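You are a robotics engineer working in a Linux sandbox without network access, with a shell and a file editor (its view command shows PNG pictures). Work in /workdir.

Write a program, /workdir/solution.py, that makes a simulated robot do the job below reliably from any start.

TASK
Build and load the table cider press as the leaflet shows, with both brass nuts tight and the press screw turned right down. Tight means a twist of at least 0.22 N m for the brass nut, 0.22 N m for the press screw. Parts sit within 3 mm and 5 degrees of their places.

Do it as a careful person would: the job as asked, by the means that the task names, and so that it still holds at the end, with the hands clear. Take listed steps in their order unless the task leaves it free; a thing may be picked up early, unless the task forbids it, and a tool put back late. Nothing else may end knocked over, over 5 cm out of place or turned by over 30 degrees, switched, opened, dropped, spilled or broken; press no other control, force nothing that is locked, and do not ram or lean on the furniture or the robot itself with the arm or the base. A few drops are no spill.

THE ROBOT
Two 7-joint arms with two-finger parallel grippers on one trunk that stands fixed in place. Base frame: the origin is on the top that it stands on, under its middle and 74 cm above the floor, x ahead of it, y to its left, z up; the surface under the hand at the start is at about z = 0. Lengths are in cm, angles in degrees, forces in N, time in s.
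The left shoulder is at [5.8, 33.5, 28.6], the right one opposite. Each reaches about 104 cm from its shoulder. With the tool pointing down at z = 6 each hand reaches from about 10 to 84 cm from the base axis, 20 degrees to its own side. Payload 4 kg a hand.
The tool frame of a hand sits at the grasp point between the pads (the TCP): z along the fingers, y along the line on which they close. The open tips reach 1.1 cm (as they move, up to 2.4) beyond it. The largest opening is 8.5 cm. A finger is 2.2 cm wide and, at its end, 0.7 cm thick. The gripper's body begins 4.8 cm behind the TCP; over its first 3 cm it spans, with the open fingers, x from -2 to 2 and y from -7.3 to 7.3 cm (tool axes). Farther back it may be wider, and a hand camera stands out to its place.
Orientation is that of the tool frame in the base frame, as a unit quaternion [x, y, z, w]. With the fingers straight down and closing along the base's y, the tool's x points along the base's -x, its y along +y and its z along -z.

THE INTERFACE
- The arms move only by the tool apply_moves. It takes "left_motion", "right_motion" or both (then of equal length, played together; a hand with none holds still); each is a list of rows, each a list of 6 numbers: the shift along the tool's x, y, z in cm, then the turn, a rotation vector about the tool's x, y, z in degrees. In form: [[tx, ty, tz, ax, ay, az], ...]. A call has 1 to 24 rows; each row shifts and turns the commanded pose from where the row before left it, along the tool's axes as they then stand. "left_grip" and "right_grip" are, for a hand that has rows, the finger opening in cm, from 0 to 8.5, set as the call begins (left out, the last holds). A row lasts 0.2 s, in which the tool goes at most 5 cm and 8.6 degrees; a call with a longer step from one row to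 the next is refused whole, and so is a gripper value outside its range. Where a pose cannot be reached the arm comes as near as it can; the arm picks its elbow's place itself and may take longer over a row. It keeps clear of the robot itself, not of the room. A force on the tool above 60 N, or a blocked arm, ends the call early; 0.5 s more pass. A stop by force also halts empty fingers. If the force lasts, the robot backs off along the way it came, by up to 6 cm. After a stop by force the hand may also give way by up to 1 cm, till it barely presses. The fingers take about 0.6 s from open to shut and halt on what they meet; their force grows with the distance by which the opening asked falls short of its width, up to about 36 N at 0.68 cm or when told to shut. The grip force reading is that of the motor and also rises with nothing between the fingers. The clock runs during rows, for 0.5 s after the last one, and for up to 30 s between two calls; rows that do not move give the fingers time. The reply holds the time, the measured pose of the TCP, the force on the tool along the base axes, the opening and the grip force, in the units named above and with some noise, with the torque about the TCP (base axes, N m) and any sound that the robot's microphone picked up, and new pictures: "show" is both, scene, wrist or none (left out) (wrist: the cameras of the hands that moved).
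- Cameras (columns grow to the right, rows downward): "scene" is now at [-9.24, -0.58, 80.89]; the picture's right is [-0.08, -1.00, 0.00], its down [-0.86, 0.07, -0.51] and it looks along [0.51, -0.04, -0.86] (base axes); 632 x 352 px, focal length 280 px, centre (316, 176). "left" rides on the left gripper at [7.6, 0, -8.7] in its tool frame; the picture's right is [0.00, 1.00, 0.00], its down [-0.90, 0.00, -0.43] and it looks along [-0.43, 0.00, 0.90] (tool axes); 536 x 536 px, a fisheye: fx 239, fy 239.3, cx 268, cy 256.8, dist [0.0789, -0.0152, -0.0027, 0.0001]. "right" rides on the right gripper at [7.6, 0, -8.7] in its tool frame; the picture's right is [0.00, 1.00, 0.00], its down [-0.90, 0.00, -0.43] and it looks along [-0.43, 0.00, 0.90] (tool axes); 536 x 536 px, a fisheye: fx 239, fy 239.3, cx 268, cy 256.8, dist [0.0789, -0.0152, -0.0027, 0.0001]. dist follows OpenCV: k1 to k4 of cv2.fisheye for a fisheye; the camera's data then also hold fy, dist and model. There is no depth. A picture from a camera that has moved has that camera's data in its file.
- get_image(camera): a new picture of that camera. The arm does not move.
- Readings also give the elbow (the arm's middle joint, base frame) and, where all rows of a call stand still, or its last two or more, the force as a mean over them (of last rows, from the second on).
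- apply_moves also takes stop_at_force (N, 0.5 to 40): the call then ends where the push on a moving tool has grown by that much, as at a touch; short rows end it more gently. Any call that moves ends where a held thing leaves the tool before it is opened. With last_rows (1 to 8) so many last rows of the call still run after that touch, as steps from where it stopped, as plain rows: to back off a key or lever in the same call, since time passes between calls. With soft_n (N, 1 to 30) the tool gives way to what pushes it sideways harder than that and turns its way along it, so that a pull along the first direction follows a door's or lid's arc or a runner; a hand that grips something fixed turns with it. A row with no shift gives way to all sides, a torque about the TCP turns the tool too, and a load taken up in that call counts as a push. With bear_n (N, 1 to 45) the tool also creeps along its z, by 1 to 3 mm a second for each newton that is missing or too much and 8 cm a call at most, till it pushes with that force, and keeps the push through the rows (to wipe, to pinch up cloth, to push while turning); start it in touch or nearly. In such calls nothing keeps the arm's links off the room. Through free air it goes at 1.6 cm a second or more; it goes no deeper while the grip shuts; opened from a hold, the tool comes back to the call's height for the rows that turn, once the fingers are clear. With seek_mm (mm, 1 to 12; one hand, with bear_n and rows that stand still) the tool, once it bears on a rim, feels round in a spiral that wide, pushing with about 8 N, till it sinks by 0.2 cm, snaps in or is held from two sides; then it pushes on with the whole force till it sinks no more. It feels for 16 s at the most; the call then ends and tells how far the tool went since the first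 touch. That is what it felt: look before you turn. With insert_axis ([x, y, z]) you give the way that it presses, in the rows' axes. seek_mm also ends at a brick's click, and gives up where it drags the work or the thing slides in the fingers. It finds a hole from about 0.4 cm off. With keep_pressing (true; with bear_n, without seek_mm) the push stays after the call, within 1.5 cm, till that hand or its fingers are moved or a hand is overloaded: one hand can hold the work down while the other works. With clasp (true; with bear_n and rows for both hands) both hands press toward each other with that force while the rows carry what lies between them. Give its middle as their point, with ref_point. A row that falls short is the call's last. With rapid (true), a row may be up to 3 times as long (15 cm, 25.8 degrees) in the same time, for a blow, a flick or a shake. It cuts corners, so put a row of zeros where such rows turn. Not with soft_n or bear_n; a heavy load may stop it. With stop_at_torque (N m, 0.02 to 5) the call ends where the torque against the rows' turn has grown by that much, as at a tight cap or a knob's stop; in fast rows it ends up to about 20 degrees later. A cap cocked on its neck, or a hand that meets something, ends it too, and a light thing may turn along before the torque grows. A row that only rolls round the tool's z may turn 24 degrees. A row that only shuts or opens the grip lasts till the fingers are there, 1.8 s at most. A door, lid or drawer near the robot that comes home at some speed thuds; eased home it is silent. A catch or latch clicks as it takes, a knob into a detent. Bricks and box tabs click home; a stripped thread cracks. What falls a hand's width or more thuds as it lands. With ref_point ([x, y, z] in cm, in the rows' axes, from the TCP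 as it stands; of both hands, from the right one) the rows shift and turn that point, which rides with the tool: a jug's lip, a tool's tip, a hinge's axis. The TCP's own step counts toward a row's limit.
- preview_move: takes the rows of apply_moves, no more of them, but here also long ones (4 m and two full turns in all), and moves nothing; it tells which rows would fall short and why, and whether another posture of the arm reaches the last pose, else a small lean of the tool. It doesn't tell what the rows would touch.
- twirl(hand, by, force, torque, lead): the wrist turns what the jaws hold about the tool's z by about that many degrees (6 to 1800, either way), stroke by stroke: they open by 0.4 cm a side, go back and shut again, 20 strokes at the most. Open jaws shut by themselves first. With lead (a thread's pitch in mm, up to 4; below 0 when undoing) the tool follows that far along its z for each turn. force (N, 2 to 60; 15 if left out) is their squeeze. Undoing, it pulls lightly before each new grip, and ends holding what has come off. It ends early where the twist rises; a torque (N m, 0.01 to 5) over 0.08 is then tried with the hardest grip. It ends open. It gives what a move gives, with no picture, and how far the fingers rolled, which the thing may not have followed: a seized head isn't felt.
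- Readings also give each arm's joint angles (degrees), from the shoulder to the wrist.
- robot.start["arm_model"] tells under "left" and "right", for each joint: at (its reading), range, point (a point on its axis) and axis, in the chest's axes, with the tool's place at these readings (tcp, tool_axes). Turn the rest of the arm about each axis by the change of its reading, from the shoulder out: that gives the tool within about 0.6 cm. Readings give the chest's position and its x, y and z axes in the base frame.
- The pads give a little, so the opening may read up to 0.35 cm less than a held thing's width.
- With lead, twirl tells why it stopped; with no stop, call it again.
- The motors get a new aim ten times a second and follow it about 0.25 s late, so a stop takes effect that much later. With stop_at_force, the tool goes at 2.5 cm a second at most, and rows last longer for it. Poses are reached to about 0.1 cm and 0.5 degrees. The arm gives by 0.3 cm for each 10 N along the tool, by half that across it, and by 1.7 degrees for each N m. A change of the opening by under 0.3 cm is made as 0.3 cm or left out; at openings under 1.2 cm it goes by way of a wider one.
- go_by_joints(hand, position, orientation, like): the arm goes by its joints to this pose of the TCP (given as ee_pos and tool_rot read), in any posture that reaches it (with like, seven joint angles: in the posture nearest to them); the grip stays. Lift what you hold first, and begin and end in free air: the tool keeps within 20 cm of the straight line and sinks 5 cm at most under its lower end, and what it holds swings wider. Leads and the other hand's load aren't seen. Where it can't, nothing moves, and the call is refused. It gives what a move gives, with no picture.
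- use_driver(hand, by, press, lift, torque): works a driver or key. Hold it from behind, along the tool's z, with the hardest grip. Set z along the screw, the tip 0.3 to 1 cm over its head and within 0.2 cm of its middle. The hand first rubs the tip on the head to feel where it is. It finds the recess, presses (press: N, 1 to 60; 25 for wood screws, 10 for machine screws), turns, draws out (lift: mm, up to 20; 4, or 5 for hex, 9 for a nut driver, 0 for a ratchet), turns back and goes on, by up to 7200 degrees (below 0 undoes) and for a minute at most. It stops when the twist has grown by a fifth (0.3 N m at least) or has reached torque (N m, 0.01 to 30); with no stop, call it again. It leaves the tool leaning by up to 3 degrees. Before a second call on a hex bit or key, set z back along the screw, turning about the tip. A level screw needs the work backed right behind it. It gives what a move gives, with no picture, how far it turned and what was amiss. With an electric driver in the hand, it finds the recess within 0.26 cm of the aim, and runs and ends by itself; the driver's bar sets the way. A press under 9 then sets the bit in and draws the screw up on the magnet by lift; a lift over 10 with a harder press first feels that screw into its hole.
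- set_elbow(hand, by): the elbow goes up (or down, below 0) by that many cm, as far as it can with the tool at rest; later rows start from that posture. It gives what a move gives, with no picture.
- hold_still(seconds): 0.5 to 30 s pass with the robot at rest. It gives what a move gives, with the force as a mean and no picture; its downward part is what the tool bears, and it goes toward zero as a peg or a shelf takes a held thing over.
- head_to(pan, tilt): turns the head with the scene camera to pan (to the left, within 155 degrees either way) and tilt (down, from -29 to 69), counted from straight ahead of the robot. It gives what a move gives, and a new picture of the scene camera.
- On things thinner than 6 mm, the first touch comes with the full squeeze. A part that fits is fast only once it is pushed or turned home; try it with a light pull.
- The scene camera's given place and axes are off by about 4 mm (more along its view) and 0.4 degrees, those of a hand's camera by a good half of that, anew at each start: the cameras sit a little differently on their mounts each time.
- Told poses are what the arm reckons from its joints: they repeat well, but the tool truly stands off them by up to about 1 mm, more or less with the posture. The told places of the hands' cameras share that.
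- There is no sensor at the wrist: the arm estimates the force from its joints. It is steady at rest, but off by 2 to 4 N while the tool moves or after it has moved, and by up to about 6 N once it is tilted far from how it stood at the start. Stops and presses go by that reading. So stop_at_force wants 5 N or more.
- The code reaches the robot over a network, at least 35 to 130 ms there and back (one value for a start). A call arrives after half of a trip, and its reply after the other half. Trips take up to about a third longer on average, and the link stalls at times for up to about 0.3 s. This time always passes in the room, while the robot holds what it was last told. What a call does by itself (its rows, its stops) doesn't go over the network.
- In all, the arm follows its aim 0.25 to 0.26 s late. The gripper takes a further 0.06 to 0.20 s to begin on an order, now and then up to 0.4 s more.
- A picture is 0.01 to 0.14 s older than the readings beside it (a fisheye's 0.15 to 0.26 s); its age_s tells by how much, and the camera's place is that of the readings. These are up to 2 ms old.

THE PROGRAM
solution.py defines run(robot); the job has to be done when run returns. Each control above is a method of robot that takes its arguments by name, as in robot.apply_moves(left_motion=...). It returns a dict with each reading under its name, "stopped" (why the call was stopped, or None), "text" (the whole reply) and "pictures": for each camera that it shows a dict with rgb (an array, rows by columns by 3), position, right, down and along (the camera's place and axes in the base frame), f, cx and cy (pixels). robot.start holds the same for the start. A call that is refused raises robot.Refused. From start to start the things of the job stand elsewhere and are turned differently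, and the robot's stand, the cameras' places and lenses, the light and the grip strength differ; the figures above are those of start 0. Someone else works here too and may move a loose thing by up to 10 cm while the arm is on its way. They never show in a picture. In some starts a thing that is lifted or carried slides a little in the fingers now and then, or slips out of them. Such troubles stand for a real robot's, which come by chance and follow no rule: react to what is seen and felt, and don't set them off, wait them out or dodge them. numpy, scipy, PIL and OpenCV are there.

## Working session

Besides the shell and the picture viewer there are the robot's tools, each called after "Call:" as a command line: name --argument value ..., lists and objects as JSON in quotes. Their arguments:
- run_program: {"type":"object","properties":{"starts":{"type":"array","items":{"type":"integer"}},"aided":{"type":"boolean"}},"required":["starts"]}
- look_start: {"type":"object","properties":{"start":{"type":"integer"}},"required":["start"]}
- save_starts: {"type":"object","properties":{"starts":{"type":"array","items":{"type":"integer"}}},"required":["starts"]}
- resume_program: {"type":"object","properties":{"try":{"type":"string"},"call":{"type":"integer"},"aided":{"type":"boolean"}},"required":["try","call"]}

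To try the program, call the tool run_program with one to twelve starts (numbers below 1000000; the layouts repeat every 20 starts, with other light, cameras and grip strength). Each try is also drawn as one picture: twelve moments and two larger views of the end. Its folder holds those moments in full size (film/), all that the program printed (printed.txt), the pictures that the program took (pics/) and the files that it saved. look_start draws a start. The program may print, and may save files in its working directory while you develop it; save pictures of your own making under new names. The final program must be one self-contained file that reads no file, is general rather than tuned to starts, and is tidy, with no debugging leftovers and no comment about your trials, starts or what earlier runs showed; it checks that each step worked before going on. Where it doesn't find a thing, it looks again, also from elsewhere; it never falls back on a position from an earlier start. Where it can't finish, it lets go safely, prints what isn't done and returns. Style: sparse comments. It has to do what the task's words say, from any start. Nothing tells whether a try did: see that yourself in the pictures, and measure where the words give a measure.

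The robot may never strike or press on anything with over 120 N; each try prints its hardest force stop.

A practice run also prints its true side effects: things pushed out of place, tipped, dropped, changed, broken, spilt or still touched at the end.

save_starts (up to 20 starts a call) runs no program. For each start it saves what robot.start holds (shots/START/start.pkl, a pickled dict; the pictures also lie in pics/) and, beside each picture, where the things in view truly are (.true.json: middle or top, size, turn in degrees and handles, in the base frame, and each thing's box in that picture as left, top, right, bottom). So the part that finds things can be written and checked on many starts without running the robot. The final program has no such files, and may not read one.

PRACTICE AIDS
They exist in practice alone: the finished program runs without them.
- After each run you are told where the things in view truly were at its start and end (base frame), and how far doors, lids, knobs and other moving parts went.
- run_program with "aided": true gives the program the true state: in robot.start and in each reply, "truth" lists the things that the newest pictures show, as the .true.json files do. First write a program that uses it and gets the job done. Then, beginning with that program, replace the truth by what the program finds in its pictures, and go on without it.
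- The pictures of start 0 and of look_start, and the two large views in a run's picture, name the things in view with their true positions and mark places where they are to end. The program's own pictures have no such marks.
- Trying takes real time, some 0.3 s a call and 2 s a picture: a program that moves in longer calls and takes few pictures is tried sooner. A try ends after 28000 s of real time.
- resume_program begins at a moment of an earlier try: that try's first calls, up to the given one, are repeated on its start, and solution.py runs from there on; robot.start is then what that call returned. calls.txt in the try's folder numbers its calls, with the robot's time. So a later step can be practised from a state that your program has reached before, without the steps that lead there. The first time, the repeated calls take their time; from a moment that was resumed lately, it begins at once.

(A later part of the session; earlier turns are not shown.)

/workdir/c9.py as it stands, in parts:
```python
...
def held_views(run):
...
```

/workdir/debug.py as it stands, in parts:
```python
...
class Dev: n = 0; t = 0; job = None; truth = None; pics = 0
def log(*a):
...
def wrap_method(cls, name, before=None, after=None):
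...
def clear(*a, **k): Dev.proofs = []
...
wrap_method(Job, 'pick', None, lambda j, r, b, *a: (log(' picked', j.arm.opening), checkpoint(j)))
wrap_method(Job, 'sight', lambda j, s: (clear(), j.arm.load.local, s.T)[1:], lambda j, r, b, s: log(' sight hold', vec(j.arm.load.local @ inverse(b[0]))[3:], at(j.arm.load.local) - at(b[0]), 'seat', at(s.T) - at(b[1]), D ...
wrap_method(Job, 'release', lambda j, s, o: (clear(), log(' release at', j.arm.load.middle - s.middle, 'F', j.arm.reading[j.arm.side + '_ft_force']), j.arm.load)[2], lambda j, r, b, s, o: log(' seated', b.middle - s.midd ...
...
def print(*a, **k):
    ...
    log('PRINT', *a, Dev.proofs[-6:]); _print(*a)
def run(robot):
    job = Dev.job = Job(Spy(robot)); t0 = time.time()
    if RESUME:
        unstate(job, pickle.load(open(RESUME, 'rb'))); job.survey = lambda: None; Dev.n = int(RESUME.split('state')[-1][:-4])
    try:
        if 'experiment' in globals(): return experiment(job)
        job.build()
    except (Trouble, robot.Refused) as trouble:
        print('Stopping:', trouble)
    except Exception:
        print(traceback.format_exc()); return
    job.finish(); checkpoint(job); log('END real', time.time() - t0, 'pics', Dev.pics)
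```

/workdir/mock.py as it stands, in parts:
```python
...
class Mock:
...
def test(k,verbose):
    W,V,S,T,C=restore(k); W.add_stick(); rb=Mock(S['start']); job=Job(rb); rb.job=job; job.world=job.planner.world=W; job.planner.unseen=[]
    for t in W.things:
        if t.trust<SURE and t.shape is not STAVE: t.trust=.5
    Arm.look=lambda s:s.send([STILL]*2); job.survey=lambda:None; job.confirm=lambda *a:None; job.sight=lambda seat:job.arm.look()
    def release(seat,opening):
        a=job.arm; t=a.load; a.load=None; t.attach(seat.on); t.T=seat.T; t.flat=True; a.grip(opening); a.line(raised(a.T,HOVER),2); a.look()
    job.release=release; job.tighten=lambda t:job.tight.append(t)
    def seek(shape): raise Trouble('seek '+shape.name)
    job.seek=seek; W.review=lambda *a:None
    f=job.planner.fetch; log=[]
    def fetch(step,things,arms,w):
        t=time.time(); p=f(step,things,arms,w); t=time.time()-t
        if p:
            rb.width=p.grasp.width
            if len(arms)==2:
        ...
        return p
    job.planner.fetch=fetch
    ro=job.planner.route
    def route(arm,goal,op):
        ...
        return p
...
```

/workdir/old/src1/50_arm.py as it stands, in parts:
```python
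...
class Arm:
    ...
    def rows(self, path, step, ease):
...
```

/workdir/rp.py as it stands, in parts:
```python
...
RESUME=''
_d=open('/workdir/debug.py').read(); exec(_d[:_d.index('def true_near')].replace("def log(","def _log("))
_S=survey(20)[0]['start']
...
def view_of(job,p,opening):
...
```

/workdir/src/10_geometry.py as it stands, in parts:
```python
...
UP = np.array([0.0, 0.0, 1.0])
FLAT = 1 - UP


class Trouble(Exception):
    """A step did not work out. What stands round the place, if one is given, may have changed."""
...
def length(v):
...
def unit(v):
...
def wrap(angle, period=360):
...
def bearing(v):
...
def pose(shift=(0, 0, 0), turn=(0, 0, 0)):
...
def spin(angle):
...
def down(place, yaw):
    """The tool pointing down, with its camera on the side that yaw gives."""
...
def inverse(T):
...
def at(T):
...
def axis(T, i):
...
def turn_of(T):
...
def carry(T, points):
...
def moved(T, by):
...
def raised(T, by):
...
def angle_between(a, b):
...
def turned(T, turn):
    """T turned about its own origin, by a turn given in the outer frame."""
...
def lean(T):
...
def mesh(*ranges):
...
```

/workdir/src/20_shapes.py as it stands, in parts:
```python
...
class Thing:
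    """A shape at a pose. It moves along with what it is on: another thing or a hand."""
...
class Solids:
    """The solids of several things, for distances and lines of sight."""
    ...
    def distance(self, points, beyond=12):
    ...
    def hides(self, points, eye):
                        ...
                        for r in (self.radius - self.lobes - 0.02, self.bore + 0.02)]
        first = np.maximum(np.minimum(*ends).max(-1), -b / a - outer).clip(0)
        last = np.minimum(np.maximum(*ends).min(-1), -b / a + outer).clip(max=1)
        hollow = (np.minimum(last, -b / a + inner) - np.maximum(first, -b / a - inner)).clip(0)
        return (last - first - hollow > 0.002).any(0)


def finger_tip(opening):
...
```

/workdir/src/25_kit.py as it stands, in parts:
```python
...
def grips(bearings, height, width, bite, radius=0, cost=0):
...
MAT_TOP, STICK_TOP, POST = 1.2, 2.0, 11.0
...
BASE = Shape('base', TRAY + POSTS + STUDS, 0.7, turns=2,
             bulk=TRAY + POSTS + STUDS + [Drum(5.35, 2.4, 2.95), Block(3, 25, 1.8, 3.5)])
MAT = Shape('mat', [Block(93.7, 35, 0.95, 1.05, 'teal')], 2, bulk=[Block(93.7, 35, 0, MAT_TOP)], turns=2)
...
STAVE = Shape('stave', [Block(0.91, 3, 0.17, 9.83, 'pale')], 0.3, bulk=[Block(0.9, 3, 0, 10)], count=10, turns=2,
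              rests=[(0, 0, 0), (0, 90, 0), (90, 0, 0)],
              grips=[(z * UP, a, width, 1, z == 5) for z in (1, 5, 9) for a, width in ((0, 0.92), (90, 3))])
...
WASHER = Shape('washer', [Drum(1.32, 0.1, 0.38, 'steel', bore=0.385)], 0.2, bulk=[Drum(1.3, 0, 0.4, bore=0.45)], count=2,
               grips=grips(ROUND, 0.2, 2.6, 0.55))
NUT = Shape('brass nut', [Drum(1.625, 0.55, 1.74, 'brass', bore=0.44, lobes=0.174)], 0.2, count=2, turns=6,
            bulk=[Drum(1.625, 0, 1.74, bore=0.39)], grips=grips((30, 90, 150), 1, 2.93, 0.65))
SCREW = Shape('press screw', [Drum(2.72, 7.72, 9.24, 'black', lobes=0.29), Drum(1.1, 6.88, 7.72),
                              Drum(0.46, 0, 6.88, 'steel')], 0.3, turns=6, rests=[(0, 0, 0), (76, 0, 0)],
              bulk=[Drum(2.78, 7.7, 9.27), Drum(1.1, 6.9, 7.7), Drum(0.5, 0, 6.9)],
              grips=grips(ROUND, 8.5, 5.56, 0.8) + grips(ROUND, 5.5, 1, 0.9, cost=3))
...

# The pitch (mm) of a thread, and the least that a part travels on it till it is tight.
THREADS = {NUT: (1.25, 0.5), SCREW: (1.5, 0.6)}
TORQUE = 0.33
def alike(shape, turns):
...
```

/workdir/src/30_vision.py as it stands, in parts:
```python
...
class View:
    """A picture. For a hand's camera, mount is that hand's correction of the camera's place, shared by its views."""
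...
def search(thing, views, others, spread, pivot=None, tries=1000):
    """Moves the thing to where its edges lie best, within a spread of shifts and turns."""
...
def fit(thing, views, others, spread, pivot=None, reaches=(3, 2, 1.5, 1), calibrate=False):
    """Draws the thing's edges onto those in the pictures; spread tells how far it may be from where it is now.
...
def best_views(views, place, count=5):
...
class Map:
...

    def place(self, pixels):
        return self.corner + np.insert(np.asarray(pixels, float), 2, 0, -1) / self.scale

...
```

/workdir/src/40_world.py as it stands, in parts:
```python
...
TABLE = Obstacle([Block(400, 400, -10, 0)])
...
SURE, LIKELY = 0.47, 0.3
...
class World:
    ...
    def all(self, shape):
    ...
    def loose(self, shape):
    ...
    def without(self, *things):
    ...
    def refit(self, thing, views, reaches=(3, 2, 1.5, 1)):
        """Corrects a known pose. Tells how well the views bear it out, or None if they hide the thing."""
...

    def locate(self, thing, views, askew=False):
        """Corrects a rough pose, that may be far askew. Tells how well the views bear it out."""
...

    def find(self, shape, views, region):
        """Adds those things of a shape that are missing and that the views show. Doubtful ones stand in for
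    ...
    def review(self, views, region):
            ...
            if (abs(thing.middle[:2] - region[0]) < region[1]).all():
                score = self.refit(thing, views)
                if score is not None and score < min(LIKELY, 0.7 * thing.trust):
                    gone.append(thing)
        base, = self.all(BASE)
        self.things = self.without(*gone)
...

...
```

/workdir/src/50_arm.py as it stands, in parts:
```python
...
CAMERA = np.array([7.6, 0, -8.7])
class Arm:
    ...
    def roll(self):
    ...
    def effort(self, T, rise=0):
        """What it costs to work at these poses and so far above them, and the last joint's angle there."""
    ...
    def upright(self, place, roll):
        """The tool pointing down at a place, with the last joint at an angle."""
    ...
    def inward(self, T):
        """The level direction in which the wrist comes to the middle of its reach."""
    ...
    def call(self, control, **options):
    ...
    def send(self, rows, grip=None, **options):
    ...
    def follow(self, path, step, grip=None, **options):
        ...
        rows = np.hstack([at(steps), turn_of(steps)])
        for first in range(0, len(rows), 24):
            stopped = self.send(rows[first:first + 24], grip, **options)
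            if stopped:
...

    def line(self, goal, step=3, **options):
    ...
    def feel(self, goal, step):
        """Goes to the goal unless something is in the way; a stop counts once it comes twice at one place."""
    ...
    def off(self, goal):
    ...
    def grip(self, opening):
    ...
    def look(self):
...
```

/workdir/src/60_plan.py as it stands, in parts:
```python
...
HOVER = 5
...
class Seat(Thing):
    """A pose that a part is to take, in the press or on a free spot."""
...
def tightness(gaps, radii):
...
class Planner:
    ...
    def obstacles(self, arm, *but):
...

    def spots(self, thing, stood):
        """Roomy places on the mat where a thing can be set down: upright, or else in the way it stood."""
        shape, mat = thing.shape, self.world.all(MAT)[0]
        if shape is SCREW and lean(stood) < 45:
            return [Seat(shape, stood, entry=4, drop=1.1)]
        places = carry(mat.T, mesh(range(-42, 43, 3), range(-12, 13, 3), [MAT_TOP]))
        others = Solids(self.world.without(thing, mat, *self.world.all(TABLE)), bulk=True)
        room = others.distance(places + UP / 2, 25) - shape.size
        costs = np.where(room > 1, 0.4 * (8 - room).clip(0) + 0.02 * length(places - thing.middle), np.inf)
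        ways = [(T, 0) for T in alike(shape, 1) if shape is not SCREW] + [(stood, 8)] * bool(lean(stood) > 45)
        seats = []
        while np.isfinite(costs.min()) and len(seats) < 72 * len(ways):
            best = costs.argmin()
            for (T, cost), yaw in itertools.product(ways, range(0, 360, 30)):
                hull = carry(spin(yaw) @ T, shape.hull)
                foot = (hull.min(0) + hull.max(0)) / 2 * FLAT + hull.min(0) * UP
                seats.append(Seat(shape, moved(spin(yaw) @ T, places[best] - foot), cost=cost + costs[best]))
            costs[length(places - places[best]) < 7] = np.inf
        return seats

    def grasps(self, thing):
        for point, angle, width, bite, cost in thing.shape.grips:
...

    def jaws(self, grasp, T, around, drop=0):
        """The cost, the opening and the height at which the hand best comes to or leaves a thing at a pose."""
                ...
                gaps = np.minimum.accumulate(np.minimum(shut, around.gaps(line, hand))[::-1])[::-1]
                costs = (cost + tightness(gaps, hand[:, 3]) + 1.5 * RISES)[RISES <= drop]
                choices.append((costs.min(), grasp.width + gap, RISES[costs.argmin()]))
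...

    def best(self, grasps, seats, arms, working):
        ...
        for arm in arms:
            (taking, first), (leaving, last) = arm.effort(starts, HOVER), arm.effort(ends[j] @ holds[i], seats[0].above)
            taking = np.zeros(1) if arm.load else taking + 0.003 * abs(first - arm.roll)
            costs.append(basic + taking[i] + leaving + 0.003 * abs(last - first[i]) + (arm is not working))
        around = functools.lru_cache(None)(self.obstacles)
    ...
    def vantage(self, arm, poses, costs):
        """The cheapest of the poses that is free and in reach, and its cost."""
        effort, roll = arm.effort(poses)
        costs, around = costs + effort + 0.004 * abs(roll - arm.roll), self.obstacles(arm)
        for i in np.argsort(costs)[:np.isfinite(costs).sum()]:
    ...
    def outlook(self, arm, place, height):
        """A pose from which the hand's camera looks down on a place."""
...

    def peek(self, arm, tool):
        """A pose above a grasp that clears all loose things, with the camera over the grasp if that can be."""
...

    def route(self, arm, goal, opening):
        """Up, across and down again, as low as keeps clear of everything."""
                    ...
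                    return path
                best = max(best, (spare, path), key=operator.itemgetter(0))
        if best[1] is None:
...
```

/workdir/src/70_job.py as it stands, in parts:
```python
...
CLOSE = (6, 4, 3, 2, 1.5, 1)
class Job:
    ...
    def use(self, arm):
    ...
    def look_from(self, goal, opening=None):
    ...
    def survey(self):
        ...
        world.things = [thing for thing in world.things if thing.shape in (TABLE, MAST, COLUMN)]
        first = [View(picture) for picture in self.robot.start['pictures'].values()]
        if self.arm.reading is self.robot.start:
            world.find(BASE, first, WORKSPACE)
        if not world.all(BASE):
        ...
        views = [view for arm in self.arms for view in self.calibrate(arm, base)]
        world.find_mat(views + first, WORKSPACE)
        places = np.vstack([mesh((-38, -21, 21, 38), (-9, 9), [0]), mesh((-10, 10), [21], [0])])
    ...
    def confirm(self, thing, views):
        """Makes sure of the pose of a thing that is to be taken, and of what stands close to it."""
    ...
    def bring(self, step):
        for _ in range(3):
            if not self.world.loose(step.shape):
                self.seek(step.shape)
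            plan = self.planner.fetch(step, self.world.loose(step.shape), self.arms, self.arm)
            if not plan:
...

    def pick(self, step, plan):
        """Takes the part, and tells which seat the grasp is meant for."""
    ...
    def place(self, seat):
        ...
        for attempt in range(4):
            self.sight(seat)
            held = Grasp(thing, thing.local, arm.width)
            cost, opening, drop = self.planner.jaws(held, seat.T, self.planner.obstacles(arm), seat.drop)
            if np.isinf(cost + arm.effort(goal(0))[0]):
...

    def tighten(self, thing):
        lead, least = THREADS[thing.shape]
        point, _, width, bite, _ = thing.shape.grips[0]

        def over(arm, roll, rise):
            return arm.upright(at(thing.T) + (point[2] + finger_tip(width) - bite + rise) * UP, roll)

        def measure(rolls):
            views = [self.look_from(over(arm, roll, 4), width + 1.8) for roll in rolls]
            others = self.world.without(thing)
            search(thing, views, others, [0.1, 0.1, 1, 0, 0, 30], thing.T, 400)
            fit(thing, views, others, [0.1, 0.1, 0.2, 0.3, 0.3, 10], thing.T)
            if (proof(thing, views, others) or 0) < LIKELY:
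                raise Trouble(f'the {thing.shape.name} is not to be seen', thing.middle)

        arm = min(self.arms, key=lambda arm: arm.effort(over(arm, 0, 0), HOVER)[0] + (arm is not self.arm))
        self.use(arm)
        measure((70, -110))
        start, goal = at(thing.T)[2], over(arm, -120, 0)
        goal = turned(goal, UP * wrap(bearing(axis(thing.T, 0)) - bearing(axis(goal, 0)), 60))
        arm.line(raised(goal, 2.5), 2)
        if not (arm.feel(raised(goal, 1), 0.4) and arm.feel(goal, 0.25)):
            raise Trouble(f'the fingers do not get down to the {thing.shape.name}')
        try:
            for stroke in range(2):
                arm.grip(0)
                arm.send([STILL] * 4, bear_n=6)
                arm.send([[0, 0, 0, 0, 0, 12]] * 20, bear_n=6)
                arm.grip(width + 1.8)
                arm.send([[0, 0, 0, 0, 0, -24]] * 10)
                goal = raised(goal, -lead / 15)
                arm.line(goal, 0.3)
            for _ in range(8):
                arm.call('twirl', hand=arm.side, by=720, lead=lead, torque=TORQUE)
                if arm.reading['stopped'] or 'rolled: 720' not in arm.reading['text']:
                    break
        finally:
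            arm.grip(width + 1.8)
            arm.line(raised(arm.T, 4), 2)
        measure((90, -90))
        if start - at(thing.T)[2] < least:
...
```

View /workdir/v/a.png

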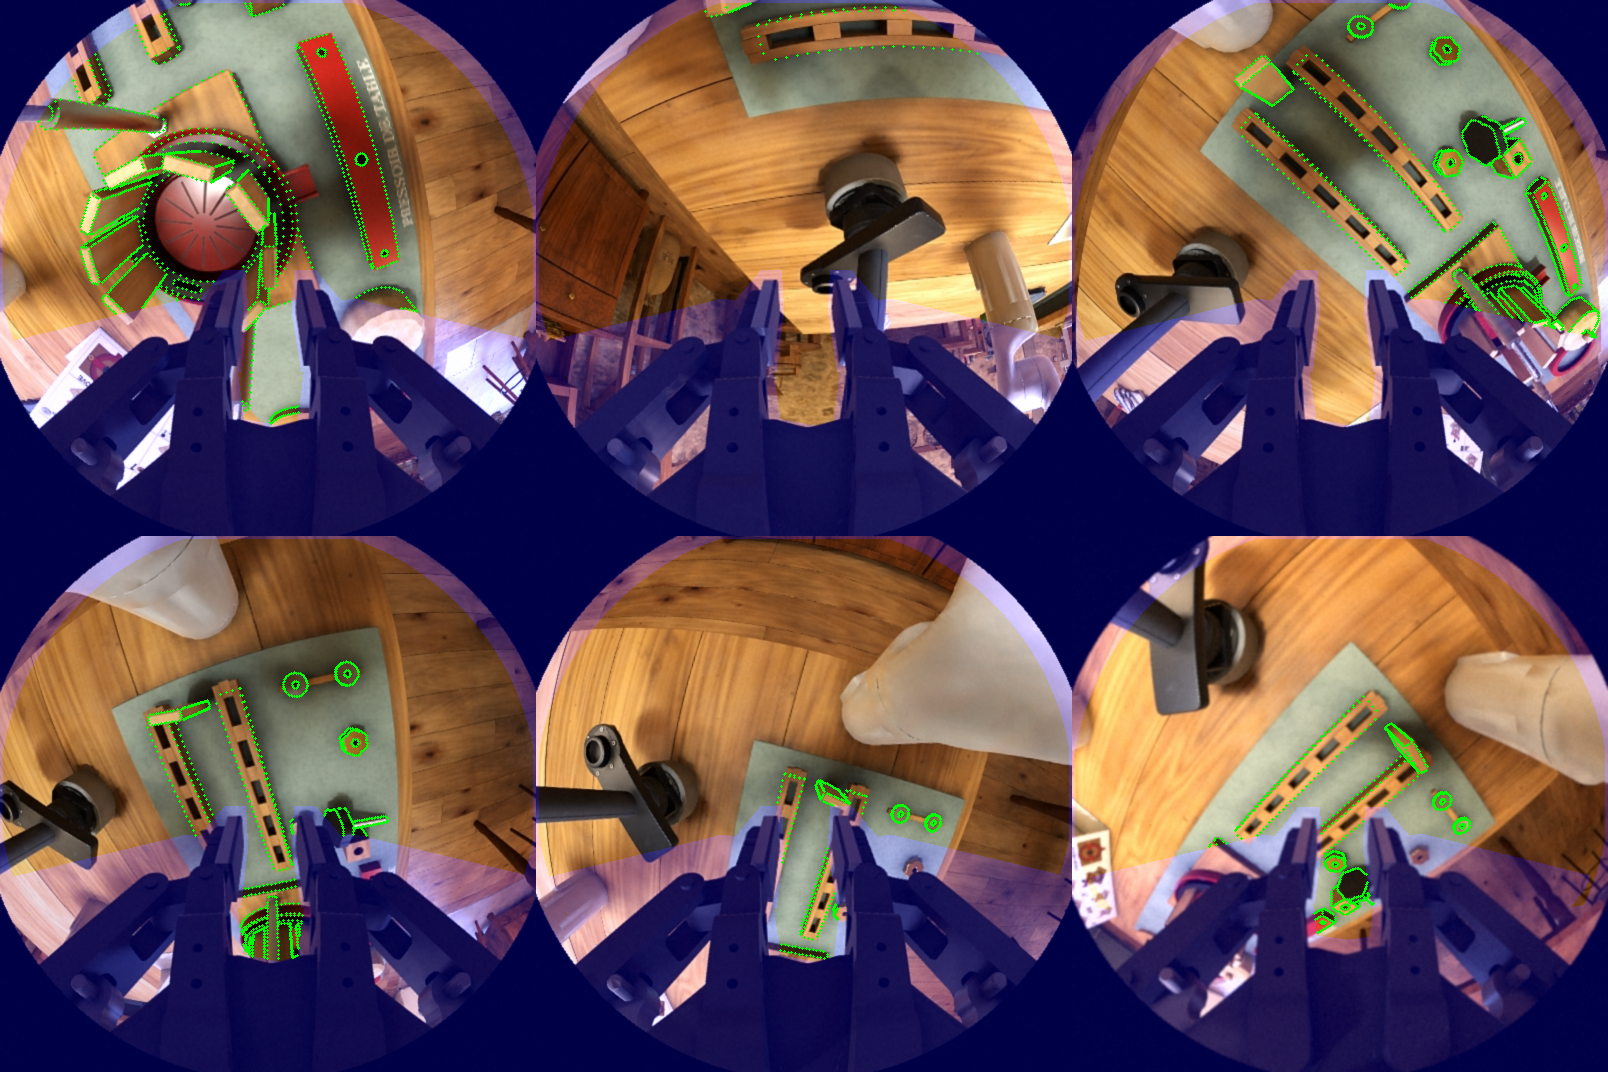

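```bash
cd /workdir; cp -r src old/src_013; python3 - <<'E'
def sub(f,a,b,n=1):
    s=open(f).read(); assert a in s,(f,a); open(f,'w').write(s.replace(a,b) if n==0 else s.replace(a,b,n))
def between(f,a,b,new):
    s=open(f).read(); i=s.index(a); j=s.index(b,i); open(f,'w').write(s[:i]+new+s[j:])
f='src/60_plan.py'
sub(f,'''    def jaws(self, grasp, T, around, drop=0):''','''    def jaws(self, grasp, T, around, drop=0, slack=0):''')
sub(f,"tightness(gaps, hand[:, 3])","tightness(gaps + slack, hand[:, 3])")
between(f,"    def spots(self","    def grasps(self",'''    def spots(self, thing, stood):
        """Roomy places on the mat where a thing can be set down: upright, or as it stood, or as it is held."""
        shape, mat = thing.shape, self.world.all(MAT)[0]
        places = carry(mat.T, mesh(range(-42, 43, 3), range(-12, 13, 3), [MAT_TOP]))
        others = Solids(self.world.without(thing, mat, *self.world.all(TABLE)), bulk=True)
        room = others.distance(places + UP / 2, 25) - shape.size
        costs = np.where(room > 1, 0.4 * (8 - room).clip(0) + 0.02 * length(places - thing.middle), np.inf)
        ways = [(T, 0, 0.2) for T in alike(shape, 1) if shape is not SCREW]
        ways += [(stood, 8, 0.2)] * bool(lean(stood) > 45)
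        ways += [(down((0, 0, 0), 0) @ thing.local, 25, 2.3)] * isinstance(thing.on, Arm)
        seats = [Seat(shape, stood, entry=4, drop=1.1)] * bool(shape is SCREW and lean(stood) < 45)
        for _ in range(6):
            best = costs.argmin()
            for (T, cost, drop), yaw in itertools.product(ways, range(0, 360, 30)):
                hull = carry(spin(yaw) @ T, shape.hull)
                foot = (hull.min(0) + hull.max(0)) / 2 * FLAT + hull.min(0) * UP
                seats.append(Seat(shape, moved(spin(yaw) @ T, places[best] - foot), drop=drop, cost=cost + costs[best]))
            costs[length(places - places[best]) < 7] = np.inf
        return seats

''')
between(f,"    def peek(self","    def route(self",'''    def peek(self, arm, grasp):
        """A pose on the way down to a grasp that clears all loose things and gives a view of the thing."""
        tool, place = grasp.tool(), grasp.thing.middle
        rise, back, pull = mesh((4, 7, 10, 14, 19, 25), (7, 3, 0, -4), (0, 6, 12)).T
        shifts = np.outer(rise, UP) - np.outer(back, unit(axis(tool, 0) * FLAT)) + np.outer(pull, arm.inward(tool))
        poses = moved(tool, shifts + HOVER * UP)
        aside = angle_between(place - at(poses @ pose(CAMERA)), axis(tool, 2))
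        costs = np.where(aside < 33, 0.1 * (rise + pull - back) + 0.5 * (15.5 - at(poses)[:, 2]).clip(0), np.inf)
        return min(self.vantage(arm, poses, costs - 100), self.outlook(arm, place, 28), key=operator.itemgetter(1))[0]

''')
f='src/40_world.py'
sub(f,'''    def locate(self''','''    def track(self, thing, views, spread):
        """Looks for a known thing within a spread of its pose. Tells how well the views bear it out there."""
        others = [other for other in self.without(thing) if other.on is not thing]
        search(thing, views[:3], others, spread, thing.T, 1500)
        fit(thing, views, self.without(thing), np.multiply(spread, 0.3), thing.T)
        return proof(thing, views, self.without(thing)) or 0

    def locate(self''')
sub(f,'''                score = self.refit(thing, views)
                if score is not None and''','''                score = self.refit(thing, views)
                if thing.shape is BASE and score is not None and score < SURE:
                    score = self.track(thing, best_views(views, thing.middle), [1.5, 1.5, 0, 0, 0, 8])
                if score is not None and''')
f='src/25_kit.py'
sub(f,'''# The pitch (mm) of a thread, and the least that a part travels on it till it is tight.
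THREADS = {NUT: (1.25, 0.5), SCREW: (1.5, 0.6)}''','''# The pitch (mm) of a thread, and the height over the base at which its part is home.
THREADS = {NUT: (1.25, 18), SCREW: (1.5, 12.8)}''')
f='src/70_job.py'
sub(f,'''            if not self.world.loose(step.shape):
                self.seek(step.shape)
            plan''','''            if all(thing.trust < LIKELY for thing in self.world.loose(step.shape)):
                self.seek(step.shape)
            plan''')
between(f,"    def pick(self","    def place(self",'''    def approach(self, step, plan):
        """Brings the open hand over the part, and plans again with what it sees there."""
        arm, thing, planner, views = plan.arm, plan.grasp.thing, self.planner, []
        self.use(arm)
        above = planner.peek(arm, plan.grasp)
        if above is not None:
            views.append(self.look_from(above))
            self.confirm(thing, views)
            plan = planner.fetch(step, [thing], [arm], arm)
            if not plan:
                raise Trouble(f'the {thing.shape.name} is hard to get at', thing.middle)
        opening = planner.jaws(plan.grasp, thing.T, planner.obstacles(arm, thing))[1]
        views.append(self.look_from(raised(plan.grasp.tool(), HOVER), opening))
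        self.confirm(thing, views)
        if np.isinf(planner.jaws(plan.grasp, thing.T, planner.obstacles(arm, thing), slack=0.15)[0]):
            raise Trouble(f'no room for the fingers at the {thing.shape.name}')
        return plan

    def pick(self, step, plan):
        """Takes the part, and tells which seat the grasp is meant for."""
        arm, thing = plan.arm, plan.grasp.thing
        try:
            plan = self.approach(step, plan)
            goal, opening = plan.grasp.tool(), arm.opening
            if arm.feel(raised(goal, 1.2), 0.5):
                arm.feel(goal, 0.3)
            if arm.off(goal) > 0.35:
                raise Trouble(f'the fingers do not get down to the {thing.shape.name}', thing.middle)
            arm.grip(0)
            if abs(arm.opening - plan.grasp.width) > 0.45:
                arm.grip(opening)
                self.world.ghosts += [(thing.shape, thing.middle)] * (thing.trust < SURE)
                self.world.things.remove(thing)
                raise Trouble(f'the jaws miss the {thing.shape.name}', thing.middle)
        except Trouble:
            self.planner.failed.append(plan.grasp.tool())
            thing.trust *= 0.75
            raise
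        error = inverse(arm.T) @ goal
        self.stood, arm.load, arm.width = thing.T, thing, plan.grasp.width
        thing.on, thing.trust, thing.flat = arm, 1, False
        thing.local = pose(at(error) * [1, 0, 1], turn_of(error) * [0, 1, 0]) @ plan.grasp.hold
        arm.line(raised(arm.T, 4.5), 1.5)
        return plan.seat

    def check_hold(self, view, shaken):
        """The hold is taken to be as it was, unless the picture clearly shows that the part has slid or turned."""
        arm, load = self.arm, self.arm.load
        others, pivot = self.world.without(load), arm.T @ pose((finger_tip(arm.width) - 0.8) * UP)

        def merit(T):
            guess = Thing(load.shape, T)
            fit(guess, [view], others, [0.08, 0.05, 0.08, 0.3, 0.5, 0.3], pivot, CLOSE[2:])
            return proof(guess, [view], others) or 0

        then, across = -load.T[:3, :3] @ self.stood[2, :3], axis(arm.T, 1)
        ways = np.linspace(-UP, then, 1 + int(angle_between(-UP, then) / 20))
        ways = unit(ways - np.outer(ways @ across, across))
        slid = [moved(load.T, way * slide) for way in ways for slide in (0.3, 0.55, 0.8, 1.1)]
        guesses = [(merit(load.T) + 0.12, load.T)] + [(merit(T), T) for T in slid]
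        for swing_by in (12, 50) * bool(shaken or max(guesses, key=first)[0] < 0.35):
            guess = Thing(load.shape, load.T)
            search(guess, [view], others, [0.5, 0.05, 0.8, 2, swing_by, 2], pivot, 1500)
            fit(guess, [view], others, [0.1, 0.05, 0.1, 1, 2, 1], pivot)
            guesses.append((merit(guess.T) - 0.1, guess.T))
        load.T = max(guesses, key=first)[1]

    def sight(self, seat, shaken=False):
        """Finds, in one picture, how the part sits in the fingers and where its seat is."""
        view = self.arm.look()
        self.check_hold(view, shaken)
        if seat.on:
            before, others = seat.on.T, self.world.without(seat.on)
            fit(seat.on, [view], others, [0.15, 0.15, 0, 0, 0, 1], reaches=CLOSE[1:])
            found = proof(seat.on, [view], others)
            if found is not None and found < 0.2:
                seat.on.T = before
                raise Trouble('the press is not where it was', seat.middle)

''')
sub(f,'''            self.sight(seat)
            held =''','''            self.sight(seat, attempt > 0)
            held =''')
sub(f,"self.planner.obstacles(arm), seat.drop)","self.planner.obstacles(arm), seat.drop, 0.25)")
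between(f,"    def tighten(self","def run(robot)",'''    def tighten(self, thing):
        lead, home = THREADS[thing.shape]
        point, _, width, bite, _ = thing.shape.grips[0]
        world, base = self.world, self.world.all(BASE)[0]

        def over(arm, roll, rise):
            return arm.upright(at(thing.T) + (point[2] + finger_tip(width) - bite + rise) * UP, roll)

        def measure(rolls):
            views, before = [self.look_from(over(arm, roll, 4), width + 1.8) for roll in rolls], thing.T
            if world.track(thing, views, [0.8, 0.8, 1, 0, 0, 30]) < LIKELY:
                thing.T = before
                raise Trouble(f'the {thing.shape.name} is not to be seen', thing.middle)
            seen = thing.T
            world.refit(base, views, CLOSE)
            thing.T = seen

        arm = min(self.arms, key=lambda arm: arm.effort(over(arm, 0, 0), HOVER)[0] + (arm is not self.arm))
        self.use(arm)
        measure((90, -90))
        goal = over(arm, -90, 0)
        goal = turned(goal, UP * wrap(bearing(axis(thing.T, 0)) - bearing(axis(goal, 0)), 60))
        arm.line(raised(goal, 2.5), 2)
        try:
            if not (arm.feel(raised(goal, 1), 0.4) and arm.feel(goal, 0.25)):
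                raise Trouble(f'the fingers do not get down to the {thing.shape.name}')
            for _ in range(6):
                stopped = arm.call('twirl', hand=arm.side, by=720, lead=lead, torque=TORQUE)
                if stopped:
                    break
        finally:
            arm.grip(width + 1.8)
            arm.line(raised(arm.T, 4), 2)
        measure((-90, 90))
        if 'torque asked for' not in (stopped or '') or (at(thing.T) - at(base.T))[2] > home + 0.3:
            raise Trouble(f'the {thing.shape.name} is not down and tight')
        self.tight.append(thing)


''')
sub('src/10_geometry.py',"FLAT = 1 - UP\n","FLAT = 1 - UP\nfirst = operator.itemgetter(0)\n")
sub('src/60_plan.py',"key=operator.itemgetter(0)","key=first")
sub('src/60_plan.py',"(taking, first), (leaving, last)","(taking, roll), (leaving, last)")
sub('src/60_plan.py',"abs(first - arm.roll)","abs(roll - arm.roll)")
sub('src/60_plan.py',"abs(last - first[i])","abs(last - roll[i])")
sub('src/50_arm.py','''        for first in range(0, len(rows), 24):
            stopped = self.send(rows[first:first + 24], grip, **options)''','''        for done in range(0, len(rows), 24):
            stopped = self.send(rows[done:done + 24], grip, **options)''')
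sub('src/30_vision.py','''        first = np.maximum(np.minimum''','''        first = np.maximum(np.minimum''') if False else None
s=open('src/70_job.py').read()
s=s.replace("first = [View(picture)","early = [View(picture)").replace("world.find(BASE, first,","world.find(BASE, early,").replace("views + first","views + early")
open('src/70_job.py','w').write(s)
s=open('src/20_shapes.py').read()
s=s.replace("first = np.maximum(np.minimum(*ends)","enter = np.maximum(np.minimum(*ends)").replace("last = np.minimum(np.maximum(*ends)","leave = np.minimum(np.maximum(*ends)").replace("np.minimum(last, -b / a + inner) - np.maximum(first,","np.minimum(leave, -b / a + inner) - np.maximum(enter,").replace("(last - first - hollow","(leave - enter - hollow")
open('src/20_shapes.py','w').write(s)
sub('debug.py',"wrap_method(Job, 'sight', lambda j, s: (clear(), j.arm.load.local, s.T)[1:], lambda j, r, b, s: log(","wrap_method(Job, 'sight', lambda j, s, *a: (clear(), j.arm.load.local, s.T)[1:], lambda j, r, b, s, *a: log(")
sub('debug.py',"'seat', at(s.T) - at(b[1]), Dev.proofs,","'seat', at(s.T) - at(b[1]), [p[1] for p in Dev.proofs],")
sub('mock.py',"job.sight=lambda seat:","job.sight=lambda seat,s=0:")
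E
grep -n "first" src/*.py
cat > c14.py <<'E'
from c9 import *
_p=proof; PR=[]
def proof(*a):
    r=_p(*a); PR.append(None if r is None else round(float(r),2)); return r
import dev; dev.proof=proof
for run in ('013_start20','013_start21','013_start22','013_start23'):
    for n,o,job,hov,Q in held_views(run):
        L=job.arm.load
        if not Q: continue
        if L.shape in (NUT,WASHER,STAVE):
            hv=view_of(job,hov,o+1.8); t=Thing(L.shape,job.stood); fit(t,[hv],job.world.without(L),[.1,.1,0,0,0,3],reaches=(2,1)); L.local=L.local@inverse(job.stood)@t.T
        for q in Q[:2]:
            v=view_of(job,q,o); b=L.local.copy(); PR.clear(); t=time.time(); job.check_hold(v,False)
            print(run[-2:],n,L.shape.name[-5:],o,at(L.local)-at(b),turn_of(L.local@inverse(b)),PR,'%.1f'%(time.time()-t))
E
OMP_NUM_THREADS=1 python3 c14.py
```

```text
src/10_geometry.py:13:first = operator.itemgetter(0)
src/60_plan.py:197:                best = max(best, (spare, path), key=first)
src/70_job.py:245:        for swing_by in (12, 50) * bool(shaken or max(guesses, key=first)[0] < 0.35):
src/70_job.py:250:        load.T = max(guesses, key=first)[1]
20 50  ring 2.39 [-0.  0.  0.] [-0. -0. -0.] [0.92, 0.83, 0.2, 0.16, 0.16] 0.1
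20 50  ring 2.39 [-0.  0.  0.] [-0. -0.  0.] [0.9, 0.77, 0.21, 0.16, 0.13] 0.1
20 69 stave 2.99 [0. 0. 0.] [ 0.  0. -0.] [0.37, 0.19, 0.19, 0.2, 0.23] 0.0
20 69 stave 2.99 [0. 0. 0.] [0. 0. 0.] [0.53, 0.32, 0.25, 0.25, 0.23] 0.0
20 89 stave 2.99 [0. 0. 0.] [ 0.  0. -0.] [0.75, 0.49, 0.49, 0.44, 0.34] 0.0
20 89 stave 2.99 [-0.  0. -0.] [ 0. -0.  0.] [0.72, 0.33, 0.71, 0.51, 0.52] 0.0
20 110 stave 0.87 [-0.  0.  0.] [-0. -0. -0.] [0.65, 0.4, 0.38, 0.33, 0.59] 0.0
20 110 stave 0.87 [ 0.  0. -0.] [0. 0. 0.] [0.71, 0.6, 0.63, 0.57, 0.65] 0.0
20 130 stave 0.87 [ 0.01 -0.    1.1 ] [-0. -0. -0.] [0.35, 0.41, 0.37, 0.36, 0.51] 0.0
20 130 stave 0.87 [ 0.  0. -0.] [-0. -0. -0.] [0.64, 0.52, 0.44, 0.46, 0.4] 0.0
20 150 stave 0.87 [ 0. -0.  0.] [-0. -0.  0.] [0.68, 0.5, 0.56, 0.57, 0.57] 0.0
20 150 stave 0.87 [-0.01  0.    1.1 ] [ 0. -0.  0.] [0.59, 0.57, 0.38, 0.45, 0.77] 0.0
20 169 stave 0.87 [0.  0.  0.3] [-0. -0.  0.] [0.63, 0.79, 0.59, 0.42, 0.43] 0.0
20 169 stave 0.87 [ 0. -0. -0.] [-0. -0.  0.] [0.87, 0.64, 0.41, 0.57, 0.47] 0.0
20 188 stave 0.87 [ 0. -0.  0.] [ 0. -0.  0.] [0.64, 0.43, 0.58, 0.57, 0.41] 0.0
20 188 stave 0.87 [ 0.  0. -0.] [ 0. -0. -0.] [0.44, 0.45, 0.44, 0.38, 0.4] 0.0
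20 208 stave 0.87 [-0.  0.  0.] [-0. -0. -0.] [0.3, 0.39, 0.39, 0.29, 0.23] 0.0
20 208 stave 0.87 [ 0.  0. -0.] [-0. -0. -0.] [0.62, 0.27, 0.3, 0.23, 0.17] 0.0
20 227 stave 0.92 [-0.  0. -0.] [-0. -0.  0.] [0.51, 0.45, 0.34, 0.41, 0.35] 0.0
20 227 stave 0.92 [ 0. -0.  0.] [ 0. -0.  0.] [0.55, 0.38, 0.38, 0.37, 0.38] 0.0
20 248 stave 0.92 [0. 0. 0.] [ 0. -0.  0.] [0.47, 0.38, 0.35, 0.36, 0.34] 0.0
20 248 stave 0.92 [ 0.  0. -0.] [-0. -0.  0.] [0.34, 0.31, 0.45, 0.31, 0.31] 0.0
20 269  hoop 1.77 [0. 0. 0.] [0. 0. 0.] [0.66, 0.39, 0.24, 0.24, 0.18] 0.0
20 269  hoop 1.77 [ 0. -0.  0.] [-0. -0. -0.] [0.69, 0.44, 0.26, 0.21, 0.19] 0.0
20 290  hoop 1.79 [0. 0. 0.] [-0. -0. -0.] [0.41, 0.4, 0.18, 0.14, 0.16] 0.0
20 290  hoop 1.79 [-0.  0. -0.] [-0.  0.  0.] [0.45, 0.44, 0.2, 0.13, 0.19] 0.0
20 309 p bag 2.16 [-0. -0.  0.] [-0.  0.  0.] [0.03, 0.03, 0.02, 0.01, 0.01, 0.03, 0.05] 0.2
20 309 p bag 2.16 [ 0. -0.  0.] [ 0. -0.  0.] [0.02, 0.03, 0.02, 0.02, 0.03, 0.03, 0.1] 0.2
20 326 p bag 2.21 [0. 0. 0.] [ 0. -0. -0.] [0.43, 0.35, 0.21, 0.18, 0.23] 0.0
20 326 p bag 2.21 [ 0. -0. -0.] [-0.  0.  0.] [0.41, 0.3, 0.2, 0.2, 0.21] 0.0
20 346 plate 4.21 [0. 0. 0.] [ 0.  0. -0.] [0.56, 0.34, 0.24, 0.23, 0.19] 0.1
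20 346 plate 4.21 [0. 0. 0.] [-0.  0.  0.] [0.59, 0.28, 0.29, 0.22, 0.2] 0.1
20 366 beam 3.4 [0. 0. 0.] [0. 0. 0.] [0.55, 0.4, 0.16, 0.19, 0.03] 0.1
20 366 beam 3.4 [ 0.  0. -0.] [ 0.  0. -0.] [0.58, 0.39, 0.17, 0.18, 0.04] 0.1
20 385 asher 2.53 [0. 0. 0.] [0. 0. 0.] [0.49, 0.23, 0.09, 0.07, 0.15] 0.0
20 385 asher 2.53 [-0.  0.  0.] [ 0.  0. -0.] [0.41, 0.2, 0.11, 0.14, 0.13] 0.0
20 404 asher 2.48 [ 0. -0. -0.] [-0.  0.  0.] [0.57, 0.23, 0.06, 0.07, 0.14] 0.0
20 404 asher 2.48 [0. 0. 0.] [-0.  0.  0.] [0.6, 0.26, 0.05, 0.01, 0.06] 0.0
20 425 s nut 2.92 [-0.  0. -0.] [-0.  0.  0.] [0.72, 0.11, 0.2, 0.22, 0.23] 0.0
20 425 s nut 2.92 [-0.  0.  0.] [-0. -0.  0.] [0.72, 0.55, 0.04, 0.15, 0.18] 0.0
20 453 s nut 2.92 [0. 0. 0.] [-0. -0.  0.] [0.57, 0.08, 0.24, 0.17, 0.13] 0.0
20 453 s nut 2.92 [-0.  0. -0.] [ 0.  0. -0.] [0.5, 0.06, 0.12, 0.16, 0.12] 0.0
21 49  ring 2.4 [-0.  0.  0.] [-0.  0. -0.] [0.9, 0.87, 0.2, 0.17, 0.19] 0.1
21 49  ring 2.4 [0. 0. 0.] [ 0.  0. -0.] [0.91, 0.87, 0.2, 0.17, 0.17] 0.1
21 69 stave 3.0 [-0. -0. -0.] [0. 0. 0.] [0.34, 0.34, 0.09, 0.2, 0.21] 0.0
21 69 stave 3.0 [-0.  0.  0.] [-0.  0.  0.] [0.38, 0.37, 0.09, 0.26, 0.25] 0.0
21 88 stave 3.0 [-0.  0. -0.] [-0. -0.  0.] [0.81, 0.8, 0.57, 0.57, 0.47] 0.0
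21 88 stave 3.0 [0. 0. 0.] [-0.  0.  0.] [0.81, 0.72, 0.74, 0.75, 0.58] 0.0
21 110 stave 3.0 [-0. -0.  0.] [ 0. -0. -0.] [0.53, 0.56, 0.16, 0.61, 0.6] 0.0
21 110 stave 3.0 [0. 0. 0.] [-0. -0. -0.] [0.41, 0.43, 0.27, 0.37, 0.4] 0.0
21 130 stave 3.0 [ 0. -0. -0.] [ 0.  0. -0.] [0.54, 0.15, 0.44, 0.45, 0.27] 0.0
21 130 stave 3.0 [ 0.  0. -0.] [ 0. -0. -0.] [0.6, 0.25, 0.6, 0.61, 0.51] 0.0
21 149 stave 0.87 [-0. -0.  0.] [ 0. -0. -0.] [0.66, 0.42, 0.54, 0.65, 0.6] 0.0
21 149 stave 0.87 [0. 0. 0.] [ 0.  0. -0.] [0.7, 0.53, 0.44, 0.67, 0.68] 0.0
21 168 stave 0.87 [0. 0. 0.] [-0.  0. -0.] [0.94, 0.37, 0.42, 0.48, 0.46] 0.0
21 168 stave 0.87 [-0. -0.  0.] [-0. -0. -0.] [0.9, 0.36, 0.57, 0.67, 0.39] 0.0
21 187 stave 0.87 [0. 0. 0.] [ 0. -0.  0.] [0.47, 0.41, 0.33, 0.46, 0.45] 0.0
21 187 stave 0.87 [0. 0. 0.] [-0. -0. -0.] [0.51, 0.37, 0.42, 0.5, 0.47] 0.0
21 208 stave 0.87 [0. 0. 0.] [ 0. -0.  0.] [0.64, 0.32, 0.43, 0.48, 0.53] 0.0
21 208 stave 0.87 [-0.  0. -0.] [ 0. -0.  0.] [0.72, 0.41, 0.42, 0.47, 0.51] 0.0
21 227 stave 0.87 [0. 0. 0.] [-0. -0. -0.] [0.73, 0.51, 0.42, 0.62, 0.6] 0.0
21 227 stave 0.87 [ 0.  0. -0.] [0. 0. 0.] [0.35, 0.16, 0.28, 0.24, 0.2] 0.0
21 255 stave 0.87 [-0. -0.  0.] [0. 0. 0.] [0.3, 0.3, 0.24, 0.11, 0.13] 0.0
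21 255 stave 0.87 [0. 0. 0.] [ 0. -0.  0.] [0.41, 0.48, 0.28, 0.23, 0.26] 0.0
22 46  ring 2.39 [0. 0. 0.] [-0.  0.  0.] [0.91, 0.79, 0.24, 0.17, 0.19] 0.1
22 46  ring 2.39 [ 0. -0. -0.] [-0.  0. -0.] [0.88, 0.78, 0.27, 0.17, 0.2] 0.1
22 65 stave 3.01 [-0.  0. -0.] [-0.  0. -0.] [0.31, 0.2, 0.19, 0.19, 0.2] 0.0
22 65 stave 3.01 [ 0.  0. -0.] [0. 0. 0.] [0.32, 0.22, 0.19, 0.19, 0.17] 0.0
22 84 stave 3.01 [-0.  0. -0.] [-0.  0.  0.] [0.83, 0.45, 0.62, 0.62, 0.42] 0.0
22 84 stave 3.01 [ 0. -0.  0.] [ 0. -0. -0.] [0.72, 0.23, 0.58, 0.34, 0.52] 0.0
22 112 stave 0.93 [0. 0. 0.] [0. 0. 0.] [0.68, 0.39, 0.35, 0.4, 0.42] 0.0
22 112 stave 0.93 [ 0. -0.  0.] [-0. -0. -0.] [0.67, 0.37, 0.37, 0.42, 0.41] 0.0
22 131 stave 0.93 [-0.  0.  0.] [-0. -0.  0.] [0.75, 0.3, 0.36, 0.57, 0.57] 0.0
22 131 stave 0.93 [0. 0. 0.] [-0.  0.  0.] [0.76, 0.31, 0.29, 0.42, 0.58] 0.0
22 150 stave 0.87 [0. 0. 0.] [ 0. -0.  0.] [0.74, 0.31, 0.53, 0.54, 0.6] 0.0
22 150 stave 0.87 [0. 0. 0.] [ 0. -0. -0.] [0.72, 0.46, 0.58, 0.54, 0.38] 0.0
22 169 stave 0.93 [ 0. -0. -0.] [0. 0. 0.] [0.63, 0.43, 0.43, 0.42, 0.34] 0.0
22 169 stave 0.93 [0. 0. 0.] [ 0.  0. -0.] [0.76, 0.5, 0.53, 0.48, 0.41] 0.0
22 188 stave 0.93 [-0.  0.  0.] [ 0. -0.  0.] [0.43, 0.23, 0.15, 0.19, 0.12] 0.0
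22 188 stave 0.93 [-0.  0.  0.] [-0. -0. -0.] [0.36, 0.23, 0.22, 0.2, 0.18] 0.0
22 213 stave 0.87 [0. 0. 0.] [ 0. -0. -0.] [0.57, 0.32, 0.52, 0.35, 0.4] 0.0
22 213 stave 0.87 [0. 0. 0.] [ 0. -0.  0.] [0.64, 0.36, 0.56, 0.58, 0.68] 0.0
22 232 stave 0.87 [ 0.06 -0.    0.29] [-0.  0. -0.] [0.57, 0.7, 0.47, 0.38, 0.38] 0.0
22 232 stave 0.87 [ 0.  0. -0.] [-0.  0. -0.] [0.52, 0.36, 0.37, 0.43, 0.56] 0.0
22 251 stave 0.87 [0. 0. 0.] [-0. -0. -0.] [0.65, 0.43, 0.21, 0.16, 0.22] 0.0
22 251 stave 0.87 [-0. -0.  0.] [-0. -0.  0.] [0.76, 0.39, 0.19, 0.15, 0.26] 0.0
22 271  hoop 1.77 [-0. -0.  0.] [0. 0. 0.] [0.47, 0.39, 0.33, 0.22, 0.23] 0.1
22 271  hoop 1.77 [-0.  0. -0.] [ 0.  0. -0.] [0.47, 0.34, 0.26, 0.19, 0.17] 0.1
22 296  hoop 1.8 [ 0.67  0.03 -0.44] [-0.29 30.05  2.07] [0.13, 0.13, 0.09, 0.15, 0.14, 0.1, 0.11, 0.12, 0.12, 0.29, 0.66] 0.3
22 296  hoop 1.8 [-0. -0. -0.] [ 0. -0.  0.] [0.06, 0.08, 0.1, 0.09, 0.11, 0.24, 0.18] 0.3
22 315 p bag 2.17 [0. 0. 0.] [ 0.  0. -0.] [0.45, 0.29, 0.22, 0.18, 0.21] 0.0
22 315 p bag 2.17 [-0. -0.  0.] [0. 0. 0.] [0.43, 0.27, 0.22, 0.18, 0.18] 0.0
22 335 plate 4.19 [-0.  0. -0.] [ 0. -0. -0.] [0.64, 0.37, 0.32, 0.26, 0.23] 0.1
22 335 plate 4.19 [0. 0. 0.] [-0. -0.  0.] [0.71, 0.36, 0.31, 0.28, 0.16] 0.1
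22 355 beam 3.41 [0. 0. 0.] [-0. -0. -0.] [0.62, 0.51, 0.2, 0.17, 0.05] 0.1
22 355 beam 3.41 [-0.  0. -0.] [-0. -0. -0.] [0.62, 0.47, 0.2, 0.13, 0.05] 0.1
22 375 asher 2.6 [0. 0. 0.] [-0.  0.  0.] [0.64, 0.25, 0.12, 0.11, 0.16] 0.0
22 375 asher 2.6 [-0.  0. -0.] [-0. -0. -0.] [0.49, 0.3, 0.23, 0.14, 0.16] 0.0
22 394 asher 2.6 [-0.  0.  0.] [-0.  0. -0.] [0.64, 0.27, 0.24, 0.14, 0.1] 0.0
22 394 asher 2.6 [0. 0. 0.] [-0.  0.  0.] [0.6, 0.37, 0.3, 0.1, 0.12] 0.0
22 413 s nut 2.94 [ 0.  0. -0.] [ 0. -0. -0.] [0.79, 0.54, 0.14, 0.23, 0.29] 0.0
22 413 s nut 2.94 [ 0. -0.  0.] [ 0.  0. -0.] [0.75, 0.51, 0.13, 0.14, 0.23] 0.0
22 441 s nut 2.91 [ 0. -0. -0.] [-0. -0.  0.] [0.57, 0.07, 0.21, 0.26, 0.26] 0.0
22 441 s nut 2.91 [ 0. -0.  0.] [-0.  0.  0.] [0.62, 0.07, 0.06, 0.29, 0.26] 0.0
23 49  ring 2.39 [-0.  0.  0.] [-0. -0.  0.] [0.92, 0.86, 0.18, 0.15, 0.2] 0.1
23 49  ring 2.39 [0. 0. 0.] [ 0. -0.  0.] [0.89, 0.83, 0.13, 0.16, 0.18] 0.1
23 68 stave 3.01 [0. 0. 0.] [ 0.  0. -0.] [0.33, 0.26, 0.18, 0.18, 0.17] 0.0
23 68 stave 3.01 [ 0. -0. -0.] [-0.  0. -0.] [0.32, 0.22, 0.21, 0.21, 0.25] 0.0
23 87 stave 3.01 [0. 0. 0.] [-0. -0. -0.] [0.62, 0.62, 0.55, 0.54, 0.6] 0.0
23 87 stave 3.01 [0. 0. 0.] [ 0.  0. -0.] [0.8, 0.54, 0.69, 0.67, 0.72] 0.0
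23 107 stave 3.01 [0. 0. 0.] [-0.  0.  0.] [0.45, 0.07, 0.34, 0.3, 0.23] 0.0
23 107 stave 3.01 [ 0.  0. -0.] [ 0.  0. -0.] [0.44, 0.25, 0.38, 0.39, 0.25] 0.0
23 126 stave 0.88 [-0. -0. -0.] [0. 0. 0.] [0.39, 0.2, 0.19, 0.24, 0.25] 0.0
23 126 stave 0.88 [ 0.  0. -0.] [ 0. -0. -0.] [0.57, 0.3, 0.32, 0.27, 0.26] 0.0
23 145 stave 0.88 [-0.  0. -0.] [0. 0. 0.] [0.59, 0.26, 0.25, 0.45, 0.49] 0.0
23 145 stave 0.88 [ 0. -0. -0.] [ 0. -0.  0.] [0.65, 0.32, 0.44, 0.47, 0.64] 0.0
23 165 stave 0.88 [ 0.  0. -0.] [-0.  0. -0.] [0.38, 0.29, 0.4, 0.22, 0.25] 0.0
23 165 stave 0.88 [-0.  0. -0.] [-0.  0.  0.] [0.36, 0.32, 0.27, 0.2, 0.29] 0.0
23 194 stave 0.88 [ 0.  0. -0.] [ 0.  0. -0.] [0.48, 0.37, 0.23, 0.16, 0.15] 0.0
23 194 stave 0.88 [-0.  0. -0.] [ 0.  0. -0.] [0.45, 0.3, 0.24, 0.15, 0.21] 0.0
23 215 stave 0.88 [-0. -0. -0.] [-0.  0.  0.] [0.4, 0.26, 0.2, 0.41, 0.39] 0.0
23 215 stave 0.88 [0. 0. 0.] [ 0. -0. -0.] [0.49, 0.43, 0.34, 0.52, 0.49] 0.0
23 236 stave 0.88 [ 0.  0. -0.] [-0.  0. -0.] [0.83, 0.39, 0.17, 0.21, 0.15] 0.0
23 236 stave 0.88 [-0.  0.  0.] [ 0.  0. -0.] [0.36, 0.47, 0.14, 0.16, 0.17] 0.0
23 297 stave 0.88 [-3.69 -0.41 -0.9 ] [  2.71 -24.45   0.36] [0.02, 0.01, 0.02, 0.01, 0.01, 0.05, 0.45] 0.2
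23 297 stave 0.88 [ 3.1  -0.1  -0.07] [ 0.85 24.08 -1.38] [0.1, 0.09, 0.01, None, None, 0.08, 0.1, 0.07, 0.03, 0.21, 0.35] 0.3
```

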